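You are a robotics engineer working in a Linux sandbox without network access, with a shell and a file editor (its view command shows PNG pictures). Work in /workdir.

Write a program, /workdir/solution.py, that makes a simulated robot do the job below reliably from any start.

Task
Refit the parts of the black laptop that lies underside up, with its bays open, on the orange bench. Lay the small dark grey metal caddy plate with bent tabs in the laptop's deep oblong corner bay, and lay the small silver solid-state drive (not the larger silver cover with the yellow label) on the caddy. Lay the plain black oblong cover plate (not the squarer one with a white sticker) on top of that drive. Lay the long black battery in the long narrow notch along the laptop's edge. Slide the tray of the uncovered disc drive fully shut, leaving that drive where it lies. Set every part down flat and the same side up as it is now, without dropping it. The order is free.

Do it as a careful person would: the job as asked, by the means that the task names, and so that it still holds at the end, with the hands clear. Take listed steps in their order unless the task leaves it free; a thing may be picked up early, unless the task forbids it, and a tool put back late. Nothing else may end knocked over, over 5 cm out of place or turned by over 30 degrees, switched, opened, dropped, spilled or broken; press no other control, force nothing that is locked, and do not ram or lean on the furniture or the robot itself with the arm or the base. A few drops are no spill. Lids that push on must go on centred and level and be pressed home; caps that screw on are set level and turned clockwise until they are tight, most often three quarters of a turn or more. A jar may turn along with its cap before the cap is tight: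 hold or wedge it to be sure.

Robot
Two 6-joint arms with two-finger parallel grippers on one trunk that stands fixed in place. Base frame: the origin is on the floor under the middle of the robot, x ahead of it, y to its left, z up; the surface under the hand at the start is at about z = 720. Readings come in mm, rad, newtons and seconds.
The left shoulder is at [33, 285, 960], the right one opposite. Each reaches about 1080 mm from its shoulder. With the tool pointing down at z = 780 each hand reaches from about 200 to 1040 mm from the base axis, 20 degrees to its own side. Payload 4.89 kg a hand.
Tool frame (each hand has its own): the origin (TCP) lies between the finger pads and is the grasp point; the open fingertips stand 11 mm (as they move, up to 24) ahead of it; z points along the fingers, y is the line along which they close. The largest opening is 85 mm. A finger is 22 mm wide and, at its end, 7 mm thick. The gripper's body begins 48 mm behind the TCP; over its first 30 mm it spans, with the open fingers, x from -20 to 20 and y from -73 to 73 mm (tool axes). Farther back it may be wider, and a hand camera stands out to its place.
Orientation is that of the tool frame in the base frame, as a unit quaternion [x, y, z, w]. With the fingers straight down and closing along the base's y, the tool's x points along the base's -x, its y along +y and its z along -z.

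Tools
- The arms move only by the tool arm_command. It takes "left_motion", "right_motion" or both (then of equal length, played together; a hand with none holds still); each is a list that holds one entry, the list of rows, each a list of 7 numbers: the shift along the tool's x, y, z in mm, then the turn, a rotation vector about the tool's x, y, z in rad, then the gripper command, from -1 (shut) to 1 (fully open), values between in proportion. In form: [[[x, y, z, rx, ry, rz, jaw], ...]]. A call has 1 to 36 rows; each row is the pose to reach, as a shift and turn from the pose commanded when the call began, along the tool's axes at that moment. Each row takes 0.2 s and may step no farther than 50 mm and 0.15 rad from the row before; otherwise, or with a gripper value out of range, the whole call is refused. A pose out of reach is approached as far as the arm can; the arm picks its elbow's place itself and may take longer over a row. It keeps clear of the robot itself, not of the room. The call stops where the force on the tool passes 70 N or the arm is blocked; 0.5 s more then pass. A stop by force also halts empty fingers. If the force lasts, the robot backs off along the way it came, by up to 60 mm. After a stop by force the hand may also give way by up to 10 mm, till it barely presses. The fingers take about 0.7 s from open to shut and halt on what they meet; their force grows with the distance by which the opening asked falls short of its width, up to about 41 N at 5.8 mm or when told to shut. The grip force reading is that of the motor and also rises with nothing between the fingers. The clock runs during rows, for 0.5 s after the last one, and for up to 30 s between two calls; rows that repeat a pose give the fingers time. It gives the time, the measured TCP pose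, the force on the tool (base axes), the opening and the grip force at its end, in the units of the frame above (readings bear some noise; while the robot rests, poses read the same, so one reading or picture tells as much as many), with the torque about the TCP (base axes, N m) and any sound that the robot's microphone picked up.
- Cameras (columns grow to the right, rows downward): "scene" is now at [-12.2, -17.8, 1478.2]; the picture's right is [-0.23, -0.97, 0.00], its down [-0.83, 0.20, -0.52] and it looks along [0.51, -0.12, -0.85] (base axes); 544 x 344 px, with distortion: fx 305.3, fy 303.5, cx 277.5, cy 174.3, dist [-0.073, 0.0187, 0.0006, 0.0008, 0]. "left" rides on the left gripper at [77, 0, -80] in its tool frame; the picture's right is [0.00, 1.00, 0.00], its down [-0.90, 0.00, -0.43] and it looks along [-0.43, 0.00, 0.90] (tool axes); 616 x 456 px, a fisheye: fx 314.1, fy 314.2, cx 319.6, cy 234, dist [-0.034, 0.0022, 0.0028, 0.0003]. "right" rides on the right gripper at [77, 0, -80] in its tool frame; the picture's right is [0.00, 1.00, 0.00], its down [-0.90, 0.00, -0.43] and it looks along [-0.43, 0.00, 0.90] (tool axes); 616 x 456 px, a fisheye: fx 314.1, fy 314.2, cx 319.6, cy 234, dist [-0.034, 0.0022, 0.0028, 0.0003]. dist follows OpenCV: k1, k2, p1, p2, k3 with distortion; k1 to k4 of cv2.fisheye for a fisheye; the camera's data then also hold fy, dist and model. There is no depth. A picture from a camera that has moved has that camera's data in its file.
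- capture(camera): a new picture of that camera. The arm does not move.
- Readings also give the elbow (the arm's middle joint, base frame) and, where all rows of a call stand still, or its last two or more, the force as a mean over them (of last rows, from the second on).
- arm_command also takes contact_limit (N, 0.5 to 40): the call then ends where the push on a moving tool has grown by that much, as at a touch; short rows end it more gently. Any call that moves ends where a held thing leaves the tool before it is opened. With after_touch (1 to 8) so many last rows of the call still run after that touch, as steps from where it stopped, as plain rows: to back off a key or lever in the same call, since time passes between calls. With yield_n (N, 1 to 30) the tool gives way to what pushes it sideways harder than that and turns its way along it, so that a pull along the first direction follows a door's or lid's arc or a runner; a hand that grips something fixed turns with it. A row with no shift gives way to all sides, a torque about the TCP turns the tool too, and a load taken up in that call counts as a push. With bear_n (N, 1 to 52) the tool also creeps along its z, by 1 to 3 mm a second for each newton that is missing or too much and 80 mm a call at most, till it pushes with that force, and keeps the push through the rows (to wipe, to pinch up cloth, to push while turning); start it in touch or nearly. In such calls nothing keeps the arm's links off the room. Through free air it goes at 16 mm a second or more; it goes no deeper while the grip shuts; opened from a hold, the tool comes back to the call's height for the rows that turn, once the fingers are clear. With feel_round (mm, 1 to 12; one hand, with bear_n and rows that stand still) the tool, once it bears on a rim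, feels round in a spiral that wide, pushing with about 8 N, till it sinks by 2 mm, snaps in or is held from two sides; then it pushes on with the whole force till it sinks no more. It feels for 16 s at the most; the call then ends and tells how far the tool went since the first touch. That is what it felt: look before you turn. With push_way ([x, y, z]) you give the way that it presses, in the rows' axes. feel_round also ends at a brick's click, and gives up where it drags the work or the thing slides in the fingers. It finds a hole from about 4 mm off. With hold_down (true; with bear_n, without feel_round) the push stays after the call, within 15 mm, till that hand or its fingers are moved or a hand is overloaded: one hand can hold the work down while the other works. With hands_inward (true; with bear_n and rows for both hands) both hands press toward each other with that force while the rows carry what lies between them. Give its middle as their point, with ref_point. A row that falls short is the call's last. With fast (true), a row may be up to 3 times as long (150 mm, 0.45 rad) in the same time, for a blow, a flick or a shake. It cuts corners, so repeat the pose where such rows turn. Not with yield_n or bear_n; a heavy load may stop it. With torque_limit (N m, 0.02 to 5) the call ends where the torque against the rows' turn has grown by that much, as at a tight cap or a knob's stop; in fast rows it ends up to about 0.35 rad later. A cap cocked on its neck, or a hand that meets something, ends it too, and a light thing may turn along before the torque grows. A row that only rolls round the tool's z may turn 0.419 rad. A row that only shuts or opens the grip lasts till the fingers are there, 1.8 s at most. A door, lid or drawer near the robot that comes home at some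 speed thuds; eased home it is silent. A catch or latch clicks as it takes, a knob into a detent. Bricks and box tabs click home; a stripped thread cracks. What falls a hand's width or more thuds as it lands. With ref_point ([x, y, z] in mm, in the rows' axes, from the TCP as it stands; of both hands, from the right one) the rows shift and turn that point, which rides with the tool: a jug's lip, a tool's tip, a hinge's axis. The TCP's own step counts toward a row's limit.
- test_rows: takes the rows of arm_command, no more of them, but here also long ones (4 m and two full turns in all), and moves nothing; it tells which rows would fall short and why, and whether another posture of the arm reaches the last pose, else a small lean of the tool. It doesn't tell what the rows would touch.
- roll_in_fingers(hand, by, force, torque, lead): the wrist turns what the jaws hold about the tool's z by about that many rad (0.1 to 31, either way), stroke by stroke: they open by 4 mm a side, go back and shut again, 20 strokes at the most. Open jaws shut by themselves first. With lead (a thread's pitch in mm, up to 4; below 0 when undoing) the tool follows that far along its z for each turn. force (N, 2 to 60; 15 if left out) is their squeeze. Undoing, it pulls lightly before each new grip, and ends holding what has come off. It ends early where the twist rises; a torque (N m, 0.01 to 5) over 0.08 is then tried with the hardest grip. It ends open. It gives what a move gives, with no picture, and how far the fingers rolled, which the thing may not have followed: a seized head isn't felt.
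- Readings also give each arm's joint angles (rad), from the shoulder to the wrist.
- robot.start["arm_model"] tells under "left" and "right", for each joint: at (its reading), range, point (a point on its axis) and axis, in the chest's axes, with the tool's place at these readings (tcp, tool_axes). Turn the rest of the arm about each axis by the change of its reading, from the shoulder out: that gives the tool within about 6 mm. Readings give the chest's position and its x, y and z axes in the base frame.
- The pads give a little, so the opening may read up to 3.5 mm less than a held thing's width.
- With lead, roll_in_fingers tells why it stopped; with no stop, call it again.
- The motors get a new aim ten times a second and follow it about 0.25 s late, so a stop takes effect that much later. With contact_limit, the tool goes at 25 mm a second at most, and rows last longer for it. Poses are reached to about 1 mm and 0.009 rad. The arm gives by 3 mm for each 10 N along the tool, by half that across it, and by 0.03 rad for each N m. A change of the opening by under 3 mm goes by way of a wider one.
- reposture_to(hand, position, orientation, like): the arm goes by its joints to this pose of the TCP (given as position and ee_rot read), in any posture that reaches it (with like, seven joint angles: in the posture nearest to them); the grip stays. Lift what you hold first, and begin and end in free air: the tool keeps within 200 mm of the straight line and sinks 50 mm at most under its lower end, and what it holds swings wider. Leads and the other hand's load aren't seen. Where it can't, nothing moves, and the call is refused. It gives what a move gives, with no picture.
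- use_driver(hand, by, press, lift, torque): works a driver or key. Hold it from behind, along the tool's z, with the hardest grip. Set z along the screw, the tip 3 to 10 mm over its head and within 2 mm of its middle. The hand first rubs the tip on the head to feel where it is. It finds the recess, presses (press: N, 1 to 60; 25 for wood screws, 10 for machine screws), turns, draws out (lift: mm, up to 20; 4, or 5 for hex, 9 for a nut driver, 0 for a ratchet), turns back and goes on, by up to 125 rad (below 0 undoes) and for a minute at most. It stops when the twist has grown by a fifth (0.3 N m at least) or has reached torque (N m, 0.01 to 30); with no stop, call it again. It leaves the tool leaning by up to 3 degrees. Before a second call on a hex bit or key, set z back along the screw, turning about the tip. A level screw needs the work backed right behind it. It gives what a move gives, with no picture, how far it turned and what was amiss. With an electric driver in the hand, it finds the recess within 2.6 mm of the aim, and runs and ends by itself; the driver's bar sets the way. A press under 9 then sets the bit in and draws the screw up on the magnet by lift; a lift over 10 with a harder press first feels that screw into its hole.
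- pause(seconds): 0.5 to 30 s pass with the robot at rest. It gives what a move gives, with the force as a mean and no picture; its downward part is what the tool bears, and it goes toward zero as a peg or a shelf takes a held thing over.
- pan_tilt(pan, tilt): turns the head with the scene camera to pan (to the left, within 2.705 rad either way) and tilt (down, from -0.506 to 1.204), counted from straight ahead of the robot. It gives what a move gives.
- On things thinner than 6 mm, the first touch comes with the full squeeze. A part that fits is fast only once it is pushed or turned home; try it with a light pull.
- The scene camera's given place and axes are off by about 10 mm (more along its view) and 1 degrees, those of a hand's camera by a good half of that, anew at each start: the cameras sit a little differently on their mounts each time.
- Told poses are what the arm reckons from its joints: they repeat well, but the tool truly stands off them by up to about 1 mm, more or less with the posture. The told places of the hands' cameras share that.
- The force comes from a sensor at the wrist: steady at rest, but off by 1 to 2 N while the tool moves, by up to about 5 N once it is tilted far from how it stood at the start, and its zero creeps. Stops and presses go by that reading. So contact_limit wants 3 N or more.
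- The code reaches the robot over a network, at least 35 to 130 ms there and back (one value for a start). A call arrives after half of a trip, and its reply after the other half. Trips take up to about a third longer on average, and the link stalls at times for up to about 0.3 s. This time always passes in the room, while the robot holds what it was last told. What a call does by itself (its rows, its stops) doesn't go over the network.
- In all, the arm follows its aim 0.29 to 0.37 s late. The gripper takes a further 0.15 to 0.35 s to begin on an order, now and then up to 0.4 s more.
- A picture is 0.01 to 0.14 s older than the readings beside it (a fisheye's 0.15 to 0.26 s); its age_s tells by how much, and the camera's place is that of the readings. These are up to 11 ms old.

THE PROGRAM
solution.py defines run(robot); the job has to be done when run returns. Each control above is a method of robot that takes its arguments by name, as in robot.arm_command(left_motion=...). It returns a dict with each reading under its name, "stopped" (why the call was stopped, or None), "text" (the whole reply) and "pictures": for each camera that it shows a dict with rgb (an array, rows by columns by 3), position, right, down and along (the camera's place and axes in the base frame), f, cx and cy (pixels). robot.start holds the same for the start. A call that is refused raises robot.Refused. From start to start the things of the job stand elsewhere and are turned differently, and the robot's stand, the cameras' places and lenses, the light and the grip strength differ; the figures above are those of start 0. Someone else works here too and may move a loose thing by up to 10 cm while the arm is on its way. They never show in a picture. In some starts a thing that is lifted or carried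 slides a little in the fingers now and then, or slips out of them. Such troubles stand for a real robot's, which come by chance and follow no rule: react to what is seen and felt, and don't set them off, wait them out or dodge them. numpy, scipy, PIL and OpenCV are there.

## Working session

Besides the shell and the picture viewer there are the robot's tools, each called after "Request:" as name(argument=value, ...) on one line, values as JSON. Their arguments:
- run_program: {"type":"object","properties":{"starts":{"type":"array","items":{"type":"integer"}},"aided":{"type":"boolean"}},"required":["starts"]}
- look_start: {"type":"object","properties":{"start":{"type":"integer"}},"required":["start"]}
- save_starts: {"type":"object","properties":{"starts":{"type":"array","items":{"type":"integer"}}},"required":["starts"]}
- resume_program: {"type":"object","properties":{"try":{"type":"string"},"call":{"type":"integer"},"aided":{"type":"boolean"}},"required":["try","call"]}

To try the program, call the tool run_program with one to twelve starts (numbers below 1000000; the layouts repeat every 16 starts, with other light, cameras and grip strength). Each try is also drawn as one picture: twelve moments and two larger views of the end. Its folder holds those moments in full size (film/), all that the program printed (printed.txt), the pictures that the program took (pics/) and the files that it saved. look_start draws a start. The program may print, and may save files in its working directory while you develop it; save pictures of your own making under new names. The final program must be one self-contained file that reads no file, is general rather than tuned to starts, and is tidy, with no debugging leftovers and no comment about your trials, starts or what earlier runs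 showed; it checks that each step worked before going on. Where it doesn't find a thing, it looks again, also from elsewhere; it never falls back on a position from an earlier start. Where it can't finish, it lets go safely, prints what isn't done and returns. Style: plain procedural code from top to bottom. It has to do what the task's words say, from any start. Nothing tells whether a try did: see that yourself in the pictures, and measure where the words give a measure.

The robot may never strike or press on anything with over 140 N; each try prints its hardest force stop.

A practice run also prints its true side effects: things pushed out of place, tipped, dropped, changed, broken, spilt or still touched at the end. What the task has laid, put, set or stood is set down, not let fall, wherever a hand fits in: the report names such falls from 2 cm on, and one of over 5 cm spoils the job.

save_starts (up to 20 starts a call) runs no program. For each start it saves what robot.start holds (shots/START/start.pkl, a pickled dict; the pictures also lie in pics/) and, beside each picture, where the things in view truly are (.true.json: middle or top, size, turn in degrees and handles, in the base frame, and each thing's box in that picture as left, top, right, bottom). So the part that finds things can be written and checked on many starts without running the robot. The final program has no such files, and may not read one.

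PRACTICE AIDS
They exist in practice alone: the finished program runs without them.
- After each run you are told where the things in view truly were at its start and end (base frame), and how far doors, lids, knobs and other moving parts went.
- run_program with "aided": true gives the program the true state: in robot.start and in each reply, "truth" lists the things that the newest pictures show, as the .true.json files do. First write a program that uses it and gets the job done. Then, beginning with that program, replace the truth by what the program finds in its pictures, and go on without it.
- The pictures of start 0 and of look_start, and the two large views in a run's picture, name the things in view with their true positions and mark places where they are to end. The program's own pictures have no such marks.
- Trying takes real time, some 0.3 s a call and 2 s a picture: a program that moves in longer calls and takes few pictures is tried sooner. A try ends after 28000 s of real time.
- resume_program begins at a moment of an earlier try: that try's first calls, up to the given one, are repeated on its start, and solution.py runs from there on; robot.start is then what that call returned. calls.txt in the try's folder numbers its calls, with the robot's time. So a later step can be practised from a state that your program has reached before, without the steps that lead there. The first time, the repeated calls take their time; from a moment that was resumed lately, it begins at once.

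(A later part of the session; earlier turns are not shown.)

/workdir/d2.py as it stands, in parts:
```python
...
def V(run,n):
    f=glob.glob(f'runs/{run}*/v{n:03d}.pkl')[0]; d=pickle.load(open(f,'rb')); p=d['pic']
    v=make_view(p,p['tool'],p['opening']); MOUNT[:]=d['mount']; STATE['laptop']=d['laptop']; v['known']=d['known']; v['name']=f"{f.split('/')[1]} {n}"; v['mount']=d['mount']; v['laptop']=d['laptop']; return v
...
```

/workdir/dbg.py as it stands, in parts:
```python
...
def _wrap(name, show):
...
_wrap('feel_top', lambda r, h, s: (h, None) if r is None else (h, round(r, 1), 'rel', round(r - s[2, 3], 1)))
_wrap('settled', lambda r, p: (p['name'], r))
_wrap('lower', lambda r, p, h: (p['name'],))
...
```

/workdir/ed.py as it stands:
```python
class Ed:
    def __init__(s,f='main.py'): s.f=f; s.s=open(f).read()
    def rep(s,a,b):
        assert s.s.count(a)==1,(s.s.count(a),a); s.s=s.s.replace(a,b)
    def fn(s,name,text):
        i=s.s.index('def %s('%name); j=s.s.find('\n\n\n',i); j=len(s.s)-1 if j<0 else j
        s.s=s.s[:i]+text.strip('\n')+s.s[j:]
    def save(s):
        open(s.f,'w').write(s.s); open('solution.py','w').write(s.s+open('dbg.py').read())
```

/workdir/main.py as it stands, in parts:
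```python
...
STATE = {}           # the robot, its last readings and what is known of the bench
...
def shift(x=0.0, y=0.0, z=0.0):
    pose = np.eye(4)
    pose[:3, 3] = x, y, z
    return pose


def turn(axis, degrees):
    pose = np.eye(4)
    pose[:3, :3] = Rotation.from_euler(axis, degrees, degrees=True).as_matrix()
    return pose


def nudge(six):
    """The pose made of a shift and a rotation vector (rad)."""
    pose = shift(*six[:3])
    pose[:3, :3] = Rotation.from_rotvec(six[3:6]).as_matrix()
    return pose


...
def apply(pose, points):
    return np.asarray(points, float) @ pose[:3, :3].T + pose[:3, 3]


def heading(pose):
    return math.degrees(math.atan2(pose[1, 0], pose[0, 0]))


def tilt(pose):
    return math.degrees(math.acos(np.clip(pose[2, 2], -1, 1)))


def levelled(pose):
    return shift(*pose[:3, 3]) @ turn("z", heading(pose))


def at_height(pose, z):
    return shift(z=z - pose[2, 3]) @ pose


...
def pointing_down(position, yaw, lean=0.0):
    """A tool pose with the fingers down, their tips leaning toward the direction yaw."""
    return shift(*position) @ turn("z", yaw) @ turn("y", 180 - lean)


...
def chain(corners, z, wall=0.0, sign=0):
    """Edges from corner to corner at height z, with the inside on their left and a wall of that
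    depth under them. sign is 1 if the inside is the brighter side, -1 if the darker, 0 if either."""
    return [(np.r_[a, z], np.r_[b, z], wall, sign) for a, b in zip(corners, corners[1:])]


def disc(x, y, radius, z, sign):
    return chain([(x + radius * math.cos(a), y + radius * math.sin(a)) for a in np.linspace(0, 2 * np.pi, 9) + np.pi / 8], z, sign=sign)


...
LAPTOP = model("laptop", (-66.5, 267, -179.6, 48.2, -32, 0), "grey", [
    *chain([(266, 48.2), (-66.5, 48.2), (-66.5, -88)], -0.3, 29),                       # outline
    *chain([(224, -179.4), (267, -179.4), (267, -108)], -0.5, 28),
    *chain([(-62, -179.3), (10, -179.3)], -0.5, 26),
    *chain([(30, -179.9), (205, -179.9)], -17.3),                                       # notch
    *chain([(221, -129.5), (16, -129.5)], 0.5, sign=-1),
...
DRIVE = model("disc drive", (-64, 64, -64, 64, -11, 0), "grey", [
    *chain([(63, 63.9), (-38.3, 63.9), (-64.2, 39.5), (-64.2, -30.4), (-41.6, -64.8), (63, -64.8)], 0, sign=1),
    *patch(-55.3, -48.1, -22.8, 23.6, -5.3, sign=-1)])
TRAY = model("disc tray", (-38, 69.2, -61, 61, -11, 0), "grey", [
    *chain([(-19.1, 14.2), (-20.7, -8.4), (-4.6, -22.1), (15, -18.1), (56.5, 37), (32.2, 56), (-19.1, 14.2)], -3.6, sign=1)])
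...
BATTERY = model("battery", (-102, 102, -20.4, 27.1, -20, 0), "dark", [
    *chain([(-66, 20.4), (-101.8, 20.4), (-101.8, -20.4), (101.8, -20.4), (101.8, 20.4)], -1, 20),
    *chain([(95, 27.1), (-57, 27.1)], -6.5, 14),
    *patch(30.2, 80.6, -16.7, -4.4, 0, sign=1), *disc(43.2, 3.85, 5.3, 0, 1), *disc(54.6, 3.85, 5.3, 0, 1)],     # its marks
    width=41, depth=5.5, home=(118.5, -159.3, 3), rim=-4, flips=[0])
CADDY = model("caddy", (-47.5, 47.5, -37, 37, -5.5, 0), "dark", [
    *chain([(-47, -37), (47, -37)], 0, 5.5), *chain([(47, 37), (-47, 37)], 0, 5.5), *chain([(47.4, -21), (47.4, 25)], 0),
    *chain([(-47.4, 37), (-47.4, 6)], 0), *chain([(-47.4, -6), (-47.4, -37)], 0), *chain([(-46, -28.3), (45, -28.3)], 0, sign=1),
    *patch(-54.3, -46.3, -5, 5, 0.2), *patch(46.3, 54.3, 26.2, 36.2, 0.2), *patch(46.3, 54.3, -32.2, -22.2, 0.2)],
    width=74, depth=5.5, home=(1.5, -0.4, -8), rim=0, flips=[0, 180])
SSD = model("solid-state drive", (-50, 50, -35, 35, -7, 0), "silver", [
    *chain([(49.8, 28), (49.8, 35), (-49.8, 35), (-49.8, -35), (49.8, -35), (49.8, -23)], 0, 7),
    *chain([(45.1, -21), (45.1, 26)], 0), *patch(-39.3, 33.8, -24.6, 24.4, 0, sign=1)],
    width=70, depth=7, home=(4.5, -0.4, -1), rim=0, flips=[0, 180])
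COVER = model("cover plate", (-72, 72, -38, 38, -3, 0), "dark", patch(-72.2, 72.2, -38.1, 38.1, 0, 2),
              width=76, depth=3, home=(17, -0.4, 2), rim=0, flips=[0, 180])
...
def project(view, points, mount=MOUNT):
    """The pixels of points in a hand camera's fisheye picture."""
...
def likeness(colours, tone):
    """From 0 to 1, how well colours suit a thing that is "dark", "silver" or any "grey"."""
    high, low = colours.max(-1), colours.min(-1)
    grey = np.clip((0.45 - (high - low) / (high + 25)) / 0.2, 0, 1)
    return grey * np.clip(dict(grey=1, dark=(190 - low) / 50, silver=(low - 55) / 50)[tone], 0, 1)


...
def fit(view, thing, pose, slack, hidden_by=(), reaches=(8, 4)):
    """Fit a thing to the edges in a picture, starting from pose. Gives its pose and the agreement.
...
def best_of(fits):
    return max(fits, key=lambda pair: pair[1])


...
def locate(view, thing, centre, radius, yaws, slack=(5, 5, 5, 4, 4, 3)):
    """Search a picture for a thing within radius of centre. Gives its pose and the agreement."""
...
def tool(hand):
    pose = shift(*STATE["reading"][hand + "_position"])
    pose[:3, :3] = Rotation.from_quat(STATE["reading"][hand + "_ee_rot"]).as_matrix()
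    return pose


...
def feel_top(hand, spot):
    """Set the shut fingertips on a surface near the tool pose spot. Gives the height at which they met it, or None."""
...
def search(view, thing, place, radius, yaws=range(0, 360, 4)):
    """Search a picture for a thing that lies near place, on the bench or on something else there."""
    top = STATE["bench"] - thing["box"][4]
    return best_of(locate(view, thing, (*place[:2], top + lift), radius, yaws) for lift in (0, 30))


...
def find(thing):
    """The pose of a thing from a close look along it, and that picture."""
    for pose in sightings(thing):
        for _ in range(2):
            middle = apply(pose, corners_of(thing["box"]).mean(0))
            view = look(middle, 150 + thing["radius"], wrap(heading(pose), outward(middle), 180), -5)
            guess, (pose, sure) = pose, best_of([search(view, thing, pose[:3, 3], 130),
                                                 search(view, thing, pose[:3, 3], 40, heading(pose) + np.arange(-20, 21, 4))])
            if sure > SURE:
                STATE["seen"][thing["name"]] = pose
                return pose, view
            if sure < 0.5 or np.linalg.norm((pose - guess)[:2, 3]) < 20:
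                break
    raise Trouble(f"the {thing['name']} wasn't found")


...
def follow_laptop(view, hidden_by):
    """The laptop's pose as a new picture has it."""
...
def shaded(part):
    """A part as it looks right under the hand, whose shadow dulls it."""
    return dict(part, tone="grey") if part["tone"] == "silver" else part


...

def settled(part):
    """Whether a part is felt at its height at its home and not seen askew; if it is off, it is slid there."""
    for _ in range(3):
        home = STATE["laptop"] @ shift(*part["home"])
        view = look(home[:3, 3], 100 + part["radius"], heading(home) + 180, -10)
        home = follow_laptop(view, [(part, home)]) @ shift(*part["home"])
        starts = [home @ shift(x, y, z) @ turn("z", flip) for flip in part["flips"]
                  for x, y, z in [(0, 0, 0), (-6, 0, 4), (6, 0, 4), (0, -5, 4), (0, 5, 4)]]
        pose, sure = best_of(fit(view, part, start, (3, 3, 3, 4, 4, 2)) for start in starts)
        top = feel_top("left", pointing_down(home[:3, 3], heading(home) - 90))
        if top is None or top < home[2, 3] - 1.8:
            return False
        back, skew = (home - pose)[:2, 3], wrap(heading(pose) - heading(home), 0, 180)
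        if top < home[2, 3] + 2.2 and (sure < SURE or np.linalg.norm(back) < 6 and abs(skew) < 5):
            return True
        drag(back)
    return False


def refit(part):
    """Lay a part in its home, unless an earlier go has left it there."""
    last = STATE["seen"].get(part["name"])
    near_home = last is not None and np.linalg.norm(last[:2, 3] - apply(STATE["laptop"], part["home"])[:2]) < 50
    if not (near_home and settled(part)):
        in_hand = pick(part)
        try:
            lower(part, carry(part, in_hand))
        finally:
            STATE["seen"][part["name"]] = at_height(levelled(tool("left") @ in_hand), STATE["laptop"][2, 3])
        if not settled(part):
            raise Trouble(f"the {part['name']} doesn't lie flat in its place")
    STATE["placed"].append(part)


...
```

```bash
cd /workdir && cat > t4.py <<'EOF'
from d2 import *
import re,sys,main
TH={t['name']:t for t in (BATTERY,CADDY,SSD,COVER)}
for run in sys.argv[1:]:
    run=run.split('/')[-1]
    L=open(f'runs/{run}/log.txt').read().split('\n'); out=[]; STATE['placed']=[]
    for l in L:
        m=re.search(r'snap v(\d+)',l)
        if m: last=int(m[1])
        m=re.search(r'feel_top left ([\d.]+) rel ([-\d.]+)',l)
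        if m: rel=m[2]
        m=re.search(r'settled ([a-z \-]+) (True|False)',l)
        if m:
            part=TH[m[1]]; view=V(run,last)
            home = STATE["laptop"] @ shift(*part["home"])
            home = follow_laptop(view, [(part, home)]) @ shift(*part["home"])
            starts = [home @ shift(x, y, z) @ turn("z", flip) for flip in part["flips"]
                      for x, y, z in [(0, 0, 0), (-6, 0, 4), (6, 0, 4), (0, -5, 4), (0, 5, 4)]]
            pose_, sure = best_of(fit(view, shaded(part), start, (3, 3, 3, 4, 4, 2)) for start in starts)
            out.append(f"{m[1][:3]} {m[2][0]} v{last} {sure:.2f} d{np.linalg.norm((pose_-home)[:2,3]):.1f} t{tilt(pose_):.1f} z{rel}")
            if m[2]=='True': STATE['placed'].append(part)
    print(run[-2:],' | '.join(out),flush=True)
EOF
export OMP_NUM_THREADS=1; python3 t4.py runs/012_* runs/015_* > o0.txt & python3 t4.py runs/014_* runs/010_start3[2-6] > o1.txt; wait; cat o0.txt o1.txt
```

```text
37 bat T v22 0.81 d1.1 t1.7 z-0.2 | cad T v30 0.82 d0.4 t0.5 z0.5 | sol T v36 0.80 d1.8 t1.9 z0.7 | cov T v44 0.70 d1.0 t1.1 z0.6
38 bat T v22 0.87 d0.2 t1.6 z0.0 | cad T v30 0.82 d0.8 t0.7 z1.1 | sol T v36 0.82 d1.4 t1.3 z0.8 | cov T v44 0.62 d0.5 t1.2 z0.7
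39 bat T v22 0.87 d0.3 t2.3 z-0.4 | cad T v30 0.77 d0.3 t0.2 z0.7 | sol T v36 0.85 d1.5 t2.1 z0.6 | cov T v44 0.55 d0.3 t1.3 z0.5
42 bat T v22 0.83 d0.8 t0.5 z-0.4 | cad T v30 0.84 d0.6 t0.3 z0.4 | sol T v36 0.67 d1.5 t1.5 z0.5 | cov T v44 0.50 d1.7 t2.6 z0.2
43 bat T v24 0.78 d0.8 t0.8 z-0.2 | cad T v32 0.74 d0.1 t0.2 z0.3 | sol T v39 0.80 d1.7 t1.8 z0.8 | cov T v47 0.61 d1.0 t4.4 z0.3
47 bat T v22 0.78 d0.6 t0.7 z-0.0 | cad T v30 0.82 d0.9 t0.5 z0.9 | sol T v36 0.75 d1.9 t1.0 z0.3 | cov T v44 0.55 d0.5 t2.5 z0.5
45 bat T v24 0.82 d0.2 t1.9 z-0.4 | cad T v32 0.83 d0.6 t0.6 z0.9 | sol T v41 0.68 d4.2 t1.2 z0.7 | cov T v47 0.64 d8.3 t1.3 z0.7
46 bat T v42 0.82 d0.6 t1.0 z0.1 | cad T v50 0.82 d0.1 t0.1 z0.7 | sol T v59 0.70 d4.4 t0.9 z0.7 | cov T v70 0.64 d0.4 t0.5 z0.7
48 bat T v25 0.78 d0.5 t1.7 z-0.4 | cad T v37 0.82 d0.6 t0.7 z0.6 | sol F v43 0.38 d6.0 t6.9 z3.4 | sol T v71 0.77 d0.8 t1.5 z0.8
49 bat T v25 0.77 d0.4 t0.7 z-0.1 | cad T v30 0.24 d2.9 t4.6 z0.9 | sol F v41 0.79 d1.2 t13.5 z3.9 | sol F v44 0.80 d0.7 t13.6 z3.7 | sol F v49 0.51 d3.8 t16.4 z3.1 | sol T v52 0.41 d5.1 t3.3 z1.6 | cov F v60 0.49 d3.6 t2.9 z6.1 | cov T v63 0.27 d7.8 t4.3 z1.8
50 bat T v24 0.71 d1.6 t0.9 z0.1 | cad T v32 0.77 d0.5 t0.6 z0.9 | sol T v39 0.71 d1.5 t1.1 z0.9 | cov T v47 0.53 d1.1 t1.9 z0.6
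51 bat T v22 0.82 d0.6 t0.6 z-0.3 | cad T v30 0.69 d0.5 t0.1 z1.1 | sol T v36 0.81 d0.9 t1.1 z1.0 | cov T v44 0.66 d0.7 t1.2 z0.6
52 bat T v22 0.81 d1.3 t2.3 z-0.6 | cad T v30 0.81 d0.3 t0.1 z0.3 | sol T v36 0.82 d1.3 t1.5 z0.4 | cov T v44 0.67 d0.9 t0.3 z0.1
53 bat T v22 0.81 d0.9 t1.5 z-0.4 | cad T v30 0.79 d0.8 t0.4 z0.6 | sol T v36 0.76 d0.9 t1.3 z0.7 | cov T v44 0.56 d0.2 t1.4 z0.4
54 bat T v22 0.87 d0.9 t2.4 z-1.0 | cad T v30 0.78 d0.5 t0.1 z0.5 | sol T v36 0.86 d1.8 t1.3 z0.6 | cov T v44 0.58 d3.7 t0.4 z0.7
55 bat T v22 0.68 d0.6 t2.4 z0.0 | cad T v30 0.80 d0.5 t1.0 z0.5 | sol T v36 0.82 d0.8 t2.0 z1.0 | cov T v48 0.58 d2.3 t0.6 z0.9
56 bat T v22 0.84 d0.9 t0.5 z-0.3 | cad T v30 0.71 d0.8 t0.1 z0.7 | sol T v36 0.78 d1.4 t1.4 z0.6 | cov T v44 0.51 d0.2 t1.2 z0.6
57 bat T v22 0.70 d0.9 t0.3 z0.2 | cad T v30 0.86 d0.6 t0.3 z0.8 | sol T v36 0.69 d1.0 t1.2 z0.6 | cov T v44 0.58 d5.3 t1.2 z0.7
32 bat T v22 0.83 d0.6 t2.7 z0.0 | cad T v30 0.81 d0.2 t0.7 z0.3 | sol T v36 0.78 d3.7 t1.4 z0.8 | cov T v48 0.55 d1.4 t1.9 z0.5
33 bat T v22 0.78 d1.6 t0.9 z-0.5 | cad T v30 0.70 d0.3 t0.6 z0.6 | sol T v36 0.83 d4.2 t1.5 z1.1 | cov T v44 0.52 d1.6 t2.7 z0.7
34 bat T v22 0.74 d2.2 t1.4 z-0.2 | cad T v41 0.84 d0.4 t0.2 z0.6 | sol T v47 0.73 d3.0 t1.0 z1.1 | cov T v55 0.48 d9.2 t0.9 z0.6
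35 bat T v22 0.85 d0.3 t0.7 z-0.6 | cad T v30 0.75 d0.1 t0.3 z1.0 | sol T v36 0.83 d5.3 t1.2 z0.8 | cov T v44 0.58 d0.7 t0.7 z0.6
36 bat T v22 0.76 d0.7 t2.2 z-0.4 | cad T v30 0.78 d0.3 t0.5 z0.6 | sol T v36 0.81 d0.9 t1.4 z0.4 | cov T v46 0.53 d0.6 t4.9 z0.5
```

```bash
cd /workdir && python3 - <<'EOF'
from ed import *
e=Ed()
e.rep('''def settled(part):
    """Whether a part is felt at its height at its home and not seen askew; if it is off, it is slid there."""''',
'''def settled(part, least):
    """Whether a part is seen at its home with an agreement of least or more, not askew, and is felt at its
    height there. If it is a little off, it is slid there.""\"''')
e.rep('''best_of(fit(view, part, start, (3, 3, 3, 4, 4, 2)) for start in starts)
        top = feel_top("left", pointing_down(home[:3, 3], heading(home) - 90))
''','''best_of(fit(view, shaded(part), start, (3, 3, 3, 4, 4, 2)) for start in starts)
        top = feel_top("left", pointing_down(home[:3, 3], heading(home) - 90)) if sure > least else None
''')
e.rep('if not (near_home and settled(part)):','if not (near_home and settled(part, 0.45)):')
e.rep('if not settled(part):','if not settled(part, 0.3):')
e.save()
s=open('dbg.py').read().replace("_wrap('settled', lambda r, p:","_wrap('settled', lambda r, p, l:"); open('dbg.py','w').write(s); e.save()
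EOF
grep -v "touch" runs/015_start48/log.txt | awk '/INJECT cover/{p=1} p' | cut -c1-150 | grep -v "follow_laptop" | grep -v " 240 " | head -90
```

```text
431 848.1 INJECT cover plate 1 0.66 [592.  -80.3 785.3]
432 848.1       T service cover [566.0, -82.0, 740.0] -175.0 29 None inhand [  0.2 -26.   45. ]
440 860.7 snap v076 [592.1 -69.2 882. ] -85
440 860.7 locate cover plate 130 [568.9 -81.6 745.3 -84.8  21.9] 0.63
440 860.7 locate cover plate 130 [577.  -80.4 756.7 -84.8   5.5] 0.6
440 860.7 locate cover plate 40 [568.9 -81.6 745.3 -84.8  22. ] 0.63
440 860.7 locate cover plate 40 [577.  -80.4 756.7 -84.8   5.5] 0.59
443 865.7 snap v077 [567.8 -69.8 875. ] -85
443 865.7 locate cover plate 130 [568.4 -81.7 744.8  95.1  21.6] 0.6
443 865.7 locate cover plate 130 [575.6 -80.  761.1  95.3   2.6] 0.54
443 865.7 locate cover plate 40 [568.4 -81.7 744.8  95.2  21.6] 0.6
443 865.7 locate cover plate 40 [576.4 -79.8 762.2  95.5   4.6] 0.54
446 884.3 snap v078 [ 349.1 -277.1  854.4] -109
446 884.3 locate cover plate 130 [ 382.  -416.9  722.5 -172.5   13.4] 0.44
446 884.3 locate cover plate 130 [ 341.3 -423.1  753.  -109.     2.6] 0.34
446 884.3 locate cover plate 40 [ 302.8 -309.4  722.   -98.3    5.5] 0.0
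446 884.3 locate cover plate 40 [ 304.8 -312.   764.3   79.2   17.5] 0.01
449 890.0 snap v079 [211.7 134.  884. ] -90
449 890.0 locate cover plate 130 [178.4 138.8 727.6 -88.8   5.8] 0.53
449 890.0 locate cover plate 130 [189.3 137.6 759.9 -91.    4. ] 0.33
449 890.0 locate cover plate 40 [178.4 138.7 727.6 -88.8   5.7] 0.54
449 890.0 locate cover plate 40 [189.3 137.5 759.9 -91.    4. ] 0.34
452 894.4 snap v080 [178.3 149.9 857.6] -88
452 894.4 locate cover plate 130 [154.3  21.3 724.2 169.4   3.3] 0.23
452 894.4 locate cover plate 130 [126.   42.5 750.7 -90.6   8.8] 0.16
452 894.4 locate cover plate 40 [ 140.2  151.5  719.9 -109.9    2.5] 0.13
452 894.4 locate cover plate 40 [140.4 145.7 752.5  71.9  10.2] 0.13
455 901.0 snap v081 [733.6 -73.8 849.6] -83
455 901.0 locate cover plate 130 [705.3 -86.6 724.6 -83.    6.3] 0.42
455 901.0 locate cover plate 130 [709.7 -67.4 747.4  95.5   1.6] 0.53
455 901.0 locate cover plate 40 [739.1 -83.2 723.5  96.1   2.6] 0.41
455 901.0 locate cover plate 40 [709.7 -67.4 747.5 -84.5   1.6] 0.53
458 904.9 snap v082 [708.3 -56.6 877.3] -84
458 904.9 locate cover plate 130 [709.  -88.4 725.7 -85.    4.4] 0.49
458 904.9 locate cover plate 130 [ 748.9  -92.2  755.  -174.5    4.2] 0.58
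458 904.9 locate cover plate 40 [709.1 -88.3 726.4 -85.    4.5] 0.49
458 904.9 locate cover plate 40 [711.  -67.2 748.2 -84.3   5.8] 0.5
466 912.0 snap v083 [ 538.6 -403.2  862.2] 2
466 912.0 locate cover plate 130 [ 579.5 -533.2  729.7  -88.     0.9] 0.49
466 912.0 locate cover plate 130 [ 581.4 -511.   742.7  -91.1    4.4] 0.5
466 912.0 locate cover plate 40 [ 660.5 -388.5  725.4    0.8    4.3] 0.42
466 912.0 locate cover plate 40 [ 655.1 -398.5  759.6   -0.1    7.9] 0.53
473 912.0    TEXT left hand out of reach, approached as far as the arm can: row 1 (row 1: joint 3 at its end (1 is at the shoulder); short by 9.0 mm a
474 916.1 snap v084 [ 551.5 -400.5  864.6] 2
474 916.1 locate cover plate 130 [ 581.4 -515.1  725.4   92.3    1.4] 0.39
474 916.1 locate cover plate 130 [ 581.6 -511.4  742.3  -90.7    4.7] 0.54
474 916.1 locate cover plate 40 [ 685.  -386.5  713.7  178.5    2.1] 0.62
474 916.1 locate cover plate 40 [ 617.5 -397.2  759.4  177.8    3.6] 0.39
477 923.2 snap v085 [387.6 172.  999.3] -7
480 926.0 snap v086 [ 386.3 -161.8  997.7] -30
484 928.4 snap v087 [ 580.2 -179.1  987.3] -17
487 931.0 snap v088 [704.5  60.2 997.4] 1
491 933.1 snap v089 [827.3  33.  987.9] 6
494 936.0 snap v090 [635.  295.6 998.3] 19
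497 953.1 snap v091 [564.9 -70.6 879.1] -85
497 953.1 locate cover plate 130 [572.  -81.5 735.1  95.4  10.8] 0.56
497 953.1 locate cover plate 130 [575.  -80.1 762.1 -84.8   4.6] 0.6
497 953.1 locate cover plate 40 [572.  -81.5 735.1 -84.6  10.8] 0.57
497 953.1 locate cover plate 40 [575.  -80.1 762.1  95.2   4.3] 0.6
500 959.9 snap v092 [211.8 134.5 887.5] -90
500 959.9 locate cover plate 130 [177.5 138.7 720.2  90.8   3.3] 0.44
500 959.9 locate cover plate 130 [190.5 149.8 759.1 -90.7  12.1] 0.29
500 959.9 locate cover plate 40 [177.4 138.7 720.3 -89.2   3.3] 0.44
500 959.9 locate cover plate 40 [190.1 137.7 757.9 -90.9  10.6] 0.35
503 964.5 snap v093 [211.8 -80.5 891. ] -90
503 964.5 locate cover plate 130 [178.5 -26.7 723.6 -88.6   6.2] 0.38
503 964.5 locate cover plate 130 [ 127.1 -191.1  746.5  -92.7   13.4] 0.27
503 964.5 locate cover plate 40 [ 199.3 -140.7  727.9  -89.8    1.8] 0.2
503 964.5 locate cover plate 40 [ 188.5 -131.5  754.3   88.1    7.7] 0.26
506 969.5 snap v094 [391.8 176.3 967.2] -36
509 972.5 snap v095 [ 395.  -160.8  968.1] -60
513 975.1 snap v096 [ 608.7 -154.7  959.7] -46
516 977.5 snap v097 [710.8  64.8 967.6] -29
520 979.6 snap v098 [844.3  65.9 960.6] -24
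523 982.5 snap v099 [640.8 303.  968.5] -12
526 999.9 snap v100 [210.2 -69.1 873. ] -89
526 999.9 locate cover plate 130 [181.  -15.  732.2 -90.1   2.9] 0.42
526 999.9 locate cover plate 130 [ 127.8 -204.2  752.3   88.4    8.2] 0.25
526 999.9 locate cover plate 40 [181.3 -38.4 738.5  91.1   6.1] 0.33
526 999.9 locate cover plate 40 [187.4 -39.9 755.6 -89.    2.9] 0.3
529 1005.4 snap v101 [567.6 -69.9 873.9] -85
529 1005.4 locate cover plate 130 [571.5 -81.3 732.6  95.4   7.8] 0.5
529 1005.4 locate cover plate 130 [575.7 -79.7 761.6 -84.6   1.9] 0.54
529 1005.4 locate cover plate 40 [571.5 -81.3 732.6 -84.6   7.8] 0.5
529 1005.4 locate cover plate 40 [575.7 -79.8 761.6 -84.6   1.9] 0.54
532 1012.2 snap v102 [738.8 -95.7 880.9] 5
532 1012.2 locate cover plate 130 [713.  -68.1 718.6  95.5   6.1] 0.44
532 1012.2 locate cover plate 130 [ 722.7  -96.4  753.2 -175.4    1.3] 0.43
532 1012.2 locate cover plate 40 [ 715.6 -103.9  716.6    5.1    4.5] 0.43
532 1012.2 locate cover plate 40 [ 737.9  -94.3  761.4 -174.8    5.7] 0.52
```

```bash
cd /workdir && awk 'length>120 {print FILENAME":"FNR": "length": "$0}' main.py; python3 -m pyflakes main.py 2>&1 | head; python3 - <<'EOF'
import ast,re
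src=open('/workdir/main.py').read()
t=ast.parse(src)
for f in t.body:
    if isinstance(f,ast.FunctionDef):
        n=len(re.findall(r'\b'+f.name+r'\b',src))
        if n<2: print('unused',f.name)
        names={x.id for x in ast.walk(f) if isinstance(x,ast.Name) and isinstance(x.ctx,ast.Load)}
        for a in f.args.args:
            if a.arg not in names: print('unused arg',f.name,a.arg)
        for x in ast.walk(f):
            if isinstance(x,ast.Name) and isinstance(x.ctx,ast.Store) and x.id not in names and x.id!='_': print('unused var',f.name,x.id)
EOF
```

```text
main.py:100: 136:     return chain([(x + radius * math.cos(a), y + radius * math.sin(a)) for a in np.linspace(0, 2 * np.pi, 9) + np.pi / 8], z, sign=sign)
main.py:114: 125:         rows += [[*(a + along * (1 + (k + 0.5) * length / count)), *along, length / count, wall, sign] for k in range(count)]
main.py:147: 125:     *chain([(-19.1, 14.2), (-20.7, -8.4), (-4.6, -22.1), (15, -18.1), (56.5, 37), (32.2, 56), (-19.1, 14.2)], -3.6, sign=1)])
main.py:154: 124:     *patch(30.2, 80.6, -16.7, -4.4, 0, sign=1), *disc(43.2, 3.85, 5.3, 0, 1), *disc(54.6, 3.85, 5.3, 0, 1)],     # its marks
main.py:157: 121:     *chain([(-47, -37), (47, -37)], 0, 5.5), *chain([(47, 37), (-47, 37)], 0, 5.5), *chain([(47.4, -21), (47.4, 25)], 0),
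main.py:158: 129:     *chain([(-47.4, 37), (-47.4, 6)], 0), *chain([(-47.4, -6), (-47.4, -37)], 0), *chain([(-46, -28.3), (45, -28.3)], 0, sign=1),
main.py:251: 133:         return np.concatenate([np.sum((project(m["view"], apply(prior @ nudge(x), m["point"]), mount) - m["pixel"]) * m["across"], 1)
main.py:321: 128:     maps = np.dstack([np.sum(gx ** 2 - gy ** 2, 2) / power, np.sum(2 * gx * gy, 2) / power, likeness(top, thing["tone"]) - 0.5])
main.py:350: 125:     changes = [shift(), *(shift(x) @ turn("z", 180) for x in (-5, 0, 5)), *(turn(axis, a) for axis in "xy" for a in (-9, 9))]
main.py:491: 124:     """Sets of pictures of the whole bench, each with the spot it shows: the set at hand, then new ones from other sides."""
main.py:526: 126:                                                  search(view, thing, pose[:3, 3], 40, heading(pose) + np.arange(-20, 21, 4))])
main.py:543: 123:         seen, sure = locate(view, LAPTOP, laptop[:3, 3], 30, heading(laptop) + np.array([-2, 0, 2]), (10, 10, 10, 1, 1, 3))
main.py:731: 123:     tray, _ = fit(view, TRAY, at_height(levelled(tray), STATE["laptop"][2, 3] - DRIVE["box"][4]), (3, 3, 0.3, 0.2, 0.2, 2))
main.py:802: 123:     undone += [f"the {part['name']} isn't in place" for part in (BATTERY, CADDY, SSD, COVER) if part["name"] not in placed]
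python3.13: No module named pyflakes
unused run
```

```bash
cd /workdir && python3 - <<'EOF'
from ed import *
e=Ed()
e.rep('''    return chain([(x + radius * math.cos(a), y + radius * math.sin(a)) for a in np.linspace(0, 2 * np.pi, 9) + np.pi / 8], z, sign=sign)''',
'''    angles = np.linspace(0, 2 * np.pi, 9) + np.pi / 8
    return chain([(x + radius * math.cos(a), y + radius * math.sin(a)) for a in angles], z, sign=sign)''')
e.rep('''        rows += [[*(a + along * (1 + (k + 0.5) * length / count)), *along, length / count, wall, sign] for k in range(count)]''',
'''        piece = length / count
        rows += [[*(a + along * (1 + (k + 0.5) * piece)), *along, piece, wall, sign] for k in range(count)]''')
e.rep('''(32.2, 56), (-19.1, 14.2)], -3.6, sign=1)])''','''(32.2, 56), (-19.1, 14.2)],
           -3.6, sign=1)])''')
e.rep('''*disc(54.6, 3.85, 5.3, 0, 1)],     # its marks''','''*disc(54.6, 3.85, 5.3, 0, 1)],''')
e.rep('''    *chain([(-47, -37), (47, -37)], 0, 5.5), *chain([(47, 37), (-47, 37)], 0, 5.5), *chain([(47.4, -21), (47.4, 25)], 0),
    *chain([(-47.4, 37), (-47.4, 6)], 0), *chain([(-47.4, -6), (-47.4, -37)], 0), *chain([(-46, -28.3), (45, -28.3)], 0, sign=1),
''','''    *chain([(-47, -37), (47, -37)], 0, 5.5), *chain([(47, 37), (-47, 37)], 0, 5.5),
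    *chain([(47.4, -21), (47.4, 25)], 0), *chain([(-47.4, 37), (-47.4, 6)], 0), *chain([(-47.4, -6), (-47.4, -37)], 0),
    *chain([(-46, -28.3), (45, -28.3)], 0, sign=1),
''')
e.rep('''        return np.concatenate([np.sum((project(m["view"], apply(prior @ nudge(x), m["point"]), mount) - m["pixel"]) * m["across"], 1)
                               for m in matches])''','''        pixels = [project(m["view"], apply(prior @ nudge(x), m["point"]), mount) for m in matches]
        return np.concatenate([np.sum((pixel - m["pixel"]) * m["across"], 1) for pixel, m in zip(pixels, matches)])''')
e.rep('''    maps = np.dstack([np.sum(gx ** 2 - gy ** 2, 2) / power, np.sum(2 * gx * gy, 2) / power, likeness(top, thing["tone"]) - 0.5])''',
'''    maps = np.dstack([np.sum(gx ** 2 - gy ** 2, 2) / power, np.sum(2 * gx * gy, 2) / power,
                      likeness(top, thing["tone"]) - 0.5])''')
e.rep('''    changes = [shift(), *(shift(x) @ turn("z", 180) for x in (-5, 0, 5)), *(turn(axis, a) for axis in "xy" for a in (-9, 9))]''',
'''    changes = [shift(), *(shift(x) @ turn("z", 180) for x in (-5, 0, 5)),
               *(turn(axis, a) for axis in "xy" for a in (-9, 9))]''')
e.rep('''"""Sets of pictures of the whole bench, each with the spot it shows: the set at hand, then new ones from other sides."""''',
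'''"""Sets of (spot, picture) that cover the bench: the set at hand, then new ones from other sides."""''')
e.rep('''            guess, (pose, sure) = pose, best_of([search(view, thing, pose[:3, 3], 130),
                                                 search(view, thing, pose[:3, 3], 40, heading(pose) + np.arange(-20, 21, 4))])
''','''            place, yaws = pose[:3, 3], heading(pose) + np.arange(-20, 21, 4)
            pose, sure = best_of([search(view, thing, place, 130), search(view, thing, place, 40, yaws)])
''')
e.rep('np.linalg.norm((pose - guess)[:2, 3]) < 20','np.linalg.norm(pose[:2, 3] - place[:2]) < 20')
e.rep('''        seen, sure = locate(view, LAPTOP, laptop[:3, 3], 30, heading(laptop) + np.array([-2, 0, 2]), (10, 10, 10, 1, 1, 3))''',
'''        yaws = heading(laptop) + np.array([-2, 0, 2])
        seen, sure = locate(view, LAPTOP, laptop[:3, 3], 30, yaws, (10, 10, 10, 1, 1, 3))''')
e.rep('''    tray, _ = fit(view, TRAY, at_height(levelled(tray), STATE["laptop"][2, 3] - DRIVE["box"][4]), (3, 3, 0.3, 0.2, 0.2, 2))''',
'''    top = STATE["laptop"][2, 3] - DRIVE["box"][4]     # the drive lies on the laptop
    tray, _ = fit(view, TRAY, at_height(levelled(tray), top), (3, 3, 0.3, 0.2, 0.2, 2))''')
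e.rep('''    undone += [f"the {part['name']} isn't in place" for part in (BATTERY, CADDY, SSD, COVER) if part["name"] not in placed]''',
'''    undone += [f"the {part['name']} isn't in place" for part in (BATTERY, CADDY, SSD, COVER)
               if part["name"] not in placed]''')
e.rep('''    last = STATE["seen"].get(part["name"])
    near_home = last is not None and np.linalg.norm(last[:2, 3] - apply(STATE["laptop"], part["home"])[:2]) < 50
''','''    last, home = STATE["seen"].get(part["name"]), apply(STATE["laptop"], part["home"])
    near_home = last is not None and np.linalg.norm(last[:2, 3] - home[:2]) < 50
''')
e.rep('''at_height(levelled(tool("left") @ in_hand), STATE["laptop"][2, 3])''','''at_height(levelled(tool("left") @ in_hand), home[2])''')
e.save()
EOF
awk 'length>120 {print FILENAME":"FNR": "length}' main.py; sed -n 490,815p main.py
```

```text
    travel("left", next(filter(reachable, goals), goals[0]), WIDE)
    return snap()


# ---------------------------------------------------------------- finding things

def surveys():
    """Sets of (spot, picture) that cover the bench: the set at hand, then new ones from other sides."""
    yield STATE["survey"]
    spots = [np.array([x, y, STATE["bench"]]) for x, y in SURVEY]
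    for lap in range(3):
        views = [(spot, look(spot, 380 - 30 * lap, outward(spot) + 30 - 30 * lap, -15)) for spot in spots]
        if lap == 0:
            STATE["survey"] = views
        yield views


def search(view, thing, place, radius, yaws=range(0, 360, 4)):
    """Search a picture for a thing that lies near place, on the bench or on something else there."""
    top = STATE["bench"] - thing["box"][4]
    return best_of(locate(view, thing, (*place[:2], top + lift), radius, yaws) for lift in (0, 30))


def sightings(thing):
    """Poses where a thing may be, likeliest first: as last seen, then from ever new surveys."""
    if thing["name"] in STATE["seen"]:
        yield STATE["seen"][thing["name"]]
    for views in surveys():
        tried = []
        for pose, sure in sorted((search(view, thing, spot, 240) for spot, view in views), key=lambda pair: -pair[1]):
            if sure > 0.6 and all(np.linalg.norm(pose[:2, 3] - place) > 40 for place in tried):
                tried.append(pose[:2, 3])
                yield pose


def find(thing):
    """The pose of a thing from a close look along it, and that picture."""
    for pose in sightings(thing):
        for _ in range(2):
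            middle = apply(pose, corners_of(thing["box"]).mean(0))
            view = look(middle, 150 + thing["radius"], wrap(heading(pose), outward(middle), 180), -5)
            place, yaws = pose[:3, 3], heading(pose) + np.arange(-20, 21, 4)
            pose, sure = best_of([search(view, thing, place, 130), search(view, thing, place, 40, yaws)])
            if sure > SURE:
                STATE["seen"][thing["name"]] = pose
                return pose, view
            if sure < 0.5 or np.linalg.norm(pose[:2, 3] - place[:2]) < 20:
                break
    raise Trouble(f"the {thing['name']} wasn't found")


def measure_laptop():
    """Find the laptop, feel its height, and calibrate the camera's mount on it from several sides."""
    laptop = level = levelled(find(LAPTOP)[0])
    slack = [30, 30, 30, 0.1, 0.1, 3, 8, 8, 12, 1, 1, 1]
    matches = []
    for x, y, distance, yaw, lean in [(100, -70, 330, -90, -5), (100, -50, 210, 0, 0), (120, -110, 180, -90, 10),
                                      (140, -70, 210, 180, 0), (40, -10, 150, 180, -10)]:
        view = look(apply(level, (x, y, 0)), distance, heading(level) + yaw, lean)
        yaws = heading(laptop) + np.array([-2, 0, 2])
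        seen, sure = locate(view, LAPTOP, laptop[:3, 3], 30, yaws, (10, 10, 10, 1, 1, 3))
        if sure > 0.6:
            matches.append(match_edges(view, LAPTOP, seen, 2, clear_mask(view)))
            for scale in (10, 2):
                laptop = solve(matches, laptop, level, slack, scale)
    if len(matches) < 4:
        raise Trouble("the laptop isn't seen clearly")
    top = feel_top("left", pointing_down(apply(laptop, (-10, -80, 0)), heading(laptop) - 90))
    if top is None:
        raise Trouble("the laptop isn't felt where it was seen")
    slack[2] = 0.05
    for scale in (10, 2):
        laptop = solve(matches, laptop, at_height(level, top), slack, scale)
    STATE["laptop"], STATE["bench"] = levelled(laptop), top + LAPTOP["box"][4]


def follow_laptop(view, hidden_by):
    """The laptop's pose as a new picture has it."""
    laptop, sure = fit(view, LAPTOP, STATE["laptop"], (2, 2, 0.5, 0.1, 0.1, 0.5), hidden_by, [6])
    if sure < 0.4:
        STATE["laptop"] = None
        raise Trouble("the laptop isn't where it was")
    return laptop


# ---------------------------------------------------------------- the parts

def home_of(part, laptop, like):
    """A part's pose in the laptop, with its ends the way round that is nearest to the pose like."""
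    homes = [laptop @ shift(*part["home"]) @ turn("z", flip) for flip in part["flips"]]
    return max(homes, key=lambda home: home[:3, 0] @ like[:3, 0])


def grip_on(part, pose, lean):
    """The tool pose whose fingers take a part across its width, leaning along its length."""
    flip = wrap(heading(pose), outward(pose[:3, 3]), 180) - heading(pose)
    rest = levelled(pose) if tilt(pose) < 2 else pose
    corner = 11 * abs(math.sin(math.radians(lean)))     # a leaning fingertip's corner stands this much lower
    return rest @ pointing_down((0, 0, corner - part["depth"]), flip, lean) @ shift(z=-tips(part["width"]))


def shaded(part):
    """A part as it looks right under the hand, whose shadow dulls it."""
    return dict(part, tone="grey") if part["tone"] == "silver" else part


def hover_over(part):
    """Bring the open fingers over a part, following it if it was moved. Gives its pose and the grip."""
    for _ in range(3):
        pose, _ = find(part)
        lean = next((a for a in sorted(range(-36, 33, 4), key=abs) if reachable(grip_on(part, pose, a))), None)
        if lean is None:
            raise Trouble(f"the {part['name']} is out of reach")
        travel("left", shift(z=45) @ grip_on(part, pose, lean), part["width"] + 8)
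        touch("left", shift(z=-20) @ tool("left"), step=4, force=5)
        pose, sure = refine(snap(), shaded(part), pose, (3, 3, 3, 3, 3, 2))
        if sure > 0.65:
            return pose, grip_on(part, pose, lean)
    raise Trouble(f"the {part['name']} doesn't stay where it was seen")


def drag(way):
    """Press the fingertips on what they touch and slide it along way."""
    move("left", shift(z=-1.5) @ tool("left"))
    touch("left", shift(*way[:2]) @ tool("left"), step=2, force=12)


def make_room(pose, grip):
    """Slide a part sideways, away from the laptop, so that a finger fits in beside it."""
    middle = apply(STATE["laptop"], corners_of(LAPTOP["box"]).mean(0))
    side = pose[:3, 1] * np.sign(pose[:3, 1] @ (pose[:3, 3] - middle))
    if feel_top("left", shift(*(pose - grip)[:3, 3]) @ grip) is not None:
        drag(25 * side)


def holds(part):
    return STATE["jaw"]["left"] == -1 and abs(gap() - part["width"]) < 4


def pick(part):
    """Take a part and lift it clear. Gives its pose in the tool's frame."""
    pose, grip = hover_over(part)
    advance = tips(part["width"]) - tips(gap())       # the fingertips come forward as they shut
    touched = touch("left", shift(z=10) @ grip, step=4, force=5) or touch("left", shift(z=-advance - 1.5) @ grip)
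    short = tool("left")[2, 3] + advance - grip[2, 3] if touched else 0
    if short > part["depth"] / 2 + 1:
        make_room(pose, grip)
        raise Trouble(f"something was in the fingers' way at the {part['name']}")
    move("left", shift(z=short + 0.2) @ grip)
    set_jaw("left", 0)
    in_hand = np.linalg.inv(tool("left")) @ pose
    if not holds(part):
        raise Trouble(f"the {part['name']} isn't between the fingers")
    move("left", shift(z=9) @ tool("left"), step=3)
    return in_hand


def see_in_hand(part, in_hand):
    """Look whether the held part has slid. Gives its pose in the tool's frame, and the picture."""
    if not holds(part):
        raise Trouble(f"the {part['name']} slipped out")
    view, pose, slack = snap(), tool("left") @ in_hand, (4, 1, 3, 1, 6, 1)
    steady = fit(view, shaded(part), pose, slack, reaches=[4])
    slid = best_of(fit(view, shaded(part), pose @ shift(x) @ turn("y", pitch), slack, reaches=(14, 7))
                   for x, pitch in [(0, 0), (-7, 0), (7, 0), (0, -6), (0, 6)])
    seen, sure = slid if slid[1] > steady[1] + 0.08 else steady
    change = np.abs(apply(seen - pose, corners_of(part["box"]))).max()
    if sure > 0.8 or sure > 0.65 and change > 3:      # a faint fit is good only for a large change
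        in_hand = np.linalg.inv(tool("left")) @ seen
    return in_hand, view


def carry(part, in_hand):
    """Carry a part, low and level, to over its home. Gives its pose in the tool's frame."""
    laptop, thickness = STATE["laptop"], -part["box"][4]
    flip = min(part["flips"], key=lambda a: (laptop @ turn("z", a) @ np.linalg.inv(in_hand))[:3, 1] @ laptop[:3, 1])
    x, y, _ = between(laptop, tool("left") @ in_hand)[:3]
    route = [(*part["home"][:2], 24)]
    if y > 60 + part["radius"]:                       # from in front, the way over the bay passes nothing tall
        route = [(0, 60 + part["radius"], 13), (0, 0, 22)] + route
    rise("left", tool("left")[2, 3] + apply(laptop, route[0])[2] + thickness - (tool("left") @ in_hand)[2, 3])
    for x, y, z in route:
        in_hand, _ = see_in_hand(part, in_hand)
        move("left", laptop @ shift(x, y, z + thickness) @ turn("z", flip) @ np.linalg.inv(in_hand), step=25)
    return in_hand


def lower(part, in_hand):
    """Line the held part up with its home, lower it till it or the fingers rest, and let go."""
    lowest = max(0, part["rim"] + part["depth"] - part["home"][2])     # how far over its home it may end
    clear = 6 - part["box"][4] - part["home"][2]                       # and where it is clear of the laptop
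    for _ in range(6):
        in_hand, view = see_in_hand(part, in_hand)
        pose = tool("left") @ in_hand
        home = home_of(part, follow_laptop(view, [(part, pose)]), pose)
        off, goal = between(home, pose), home @ np.linalg.inv(in_hand)
        lined_up = np.linalg.norm(off[:2]) + abs(off[5]) * part["radius"] < 2
        if lined_up and off[2] < lowest + 2.5:
            set_jaw("left", part["width"] + 5)
            move("left", shift(z=20) @ tool("left"), step=5)
            return
        rise("left", goal[2, 3] + clear)
        move("left", shift(z=clear) @ goal, step=8, exact=True)
        if lined_up:
            touch("left", shift(z=-3) @ goal)
    raise Trouble(f"the {part['name']} doesn't go in")


def settled(part, least):
    """Whether a part is seen at its home with an agreement of least or more, not askew, and is felt at its
    height there. If it is a little off, it is slid there."""
    for _ in range(3):
        home = STATE["laptop"] @ shift(*part["home"])
        view = look(home[:3, 3], 100 + part["radius"], heading(home) + 180, -10)
        home = follow_laptop(view, [(part, home)]) @ shift(*part["home"])
        starts = [home @ shift(x, y, z) @ turn("z", flip) for flip in part["flips"]
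                  for x, y, z in [(0, 0, 0), (-6, 0, 4), (6, 0, 4), (0, -5, 4), (0, 5, 4)]]
        pose, sure = best_of(fit(view, shaded(part), start, (3, 3, 3, 4, 4, 2)) for start in starts)
        top = feel_top("left", pointing_down(home[:3, 3], heading(home) - 90)) if sure > least else None
        if top is None or top < home[2, 3] - 1.8:
            return False
        back, skew = (home - pose)[:2, 3], wrap(heading(pose) - heading(home), 0, 180)
        if top < home[2, 3] + 2.2 and (sure < SURE or np.linalg.norm(back) < 6 and abs(skew) < 5):
            return True
        drag(back)
    return False


def refit(part):
    """Lay a part in its home, unless an earlier go has left it there."""
    last, home = STATE["seen"].get(part["name"]), apply(STATE["laptop"], part["home"])
    near_home = last is not None and np.linalg.norm(last[:2, 3] - home[:2]) < 50
    if not (near_home and settled(part, 0.45)):
        in_hand = pick(part)
        try:
            lower(part, carry(part, in_hand))
        finally:
            STATE["seen"][part["name"]] = at_height(levelled(tool("left") @ in_hand), home[2])
        if not settled(part, 0.3):
            raise Trouble(f"the {part['name']} doesn't lie flat in its place")
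    STATE["placed"].append(part)


# ---------------------------------------------------------------- the tray

def see_tray():
    """The disc drive's pose and how far its tray stands out."""
    tray, view = find(TRAY)
    top = STATE["laptop"][2, 3] - DRIVE["box"][4]     # the drive lies on the laptop
    tray, _ = fit(view, TRAY, at_height(levelled(tray), top), (3, 3, 0.3, 0.2, 0.2, 2))
    drive, sure = best_of(fit(view, DRIVE, tray @ shift(-x), (5, 1, 0.3, 0.1, 0.1, 1)) for x in range(0, 100, 6))
    if sure < 0.6:
        raise Trouble("the disc drive isn't seen round its tray")
    return drive, between(drive, tray)[0]


def push_tray(drive, out):
    """Hold the drive down by its rear plate with the right hand, and push the tray home with the left."""
    across = wrap(heading(drive) - 90, 0, 180) - heading(drive)
    pusher = drive @ pointing_down((TRAY["box"][1] + 7, 0, -7), across) @ shift(z=-tips(0))
    along = drive[:3, 0]
    travel("left", shift(*along * (out + 10)) @ shift(z=30) @ pusher, 0)
    if feel_top("right", drive @ shift(-48, 0, -5.3) @ turn("y", -20) @ pointing_down((0, 0, 0), across)) is None:
        raise Trouble("the disc drive isn't felt where it was seen")
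    move("right", shift(z=-2.5) @ tool("right"))
    if touch("left", shift(*along * (out + 10)) @ pusher, step=2):
        raise Trouble("something is in the way in front of the tray")
    touch("left", shift(*along * 8) @ pusher, step=2.5, force=6)
    touch("left", shift(*along * -3) @ pusher, step=0.5, force=4)
    move("left", shift(*along * 8) @ tool("left"), step=4)
    clear_hands()


def shut_tray():
    drive, out = see_tray()
    if out > 1:
        push_tray(drive, out)
        if see_tray()[1] > 1:
            raise Trouble("the tray still stands out")


# ---------------------------------------------------------------- the job

def clear_hands():
    """Set down what the left hand holds, raise both hands and put the right one aside."""
    if STATE["jaw"]["left"] == -1 and gap() > 3:
        touch("left", at_height(tool("left"), STATE["bench"]), step=1.5)
        set_jaw("left", gap() + 6)
    for hand in ("left", "right"):
        rise(hand, STATE["bench"] + 130)
    move("right", pointing_down(PARK, 0))


def attempt(step, *arguments):
    """Do a step, trying again after trouble. Tells whether it was done."""
    for _ in range(5):
        try:
            clear_hands()
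            if STATE["laptop"] is None:
                measure_laptop()
            step(*arguments)
            return True
        except (Trouble, STATE["robot"].Refused) as trouble:
            print("Trouble:", trouble)
    return False


def run(robot):
    start = robot.start
    STATE.update(robot=robot, reading=start, jaw=dict(left=1.0, right=1.0), bench=720.0, laptop=None,
                 arm_base=start["arm_model"]["left"]["point"][0][:2], survey=[], seen={}, placed=[])
    STATE["camera"] = np.linalg.inv(tool("left")) @ make_view(start["pictures"]["left"], tool("left"), WIDE)["told"]
    MOUNT[:] = 0

    undone = [] if attempt(shut_tray) else ["the disc tray isn't shut"]
    attempt(refit, BATTERY)
    for part in (CADDY, SSD, COVER):
        if not attempt(refit, part):
            break
    placed = [part["name"] for part in STATE["placed"]]
    undone += [f"the {part['name']} isn't in place" for part in (BATTERY, CADDY, SSD, COVER)
               if part["name"] not in placed]
    try:
        clear_hands()
    except (Trouble, robot.Refused) as trouble:
        undone.append(f"the hands aren't clear ({trouble})")
```

```bash
cd /workdir && cp main.py main_v5.py && cp main.py solution.py && python3 -c "import solution" && tail -3 solution.py && grep -c "truth\|open(" solution.py
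```

```text
    except (Trouble, robot.Refused) as trouble:
        undone.append(f"the hands aren't clear ({trouble})")
    print("Not done: " + "; ".join(undone) if undone else "All parts are in place and the tray is shut.")
0
```

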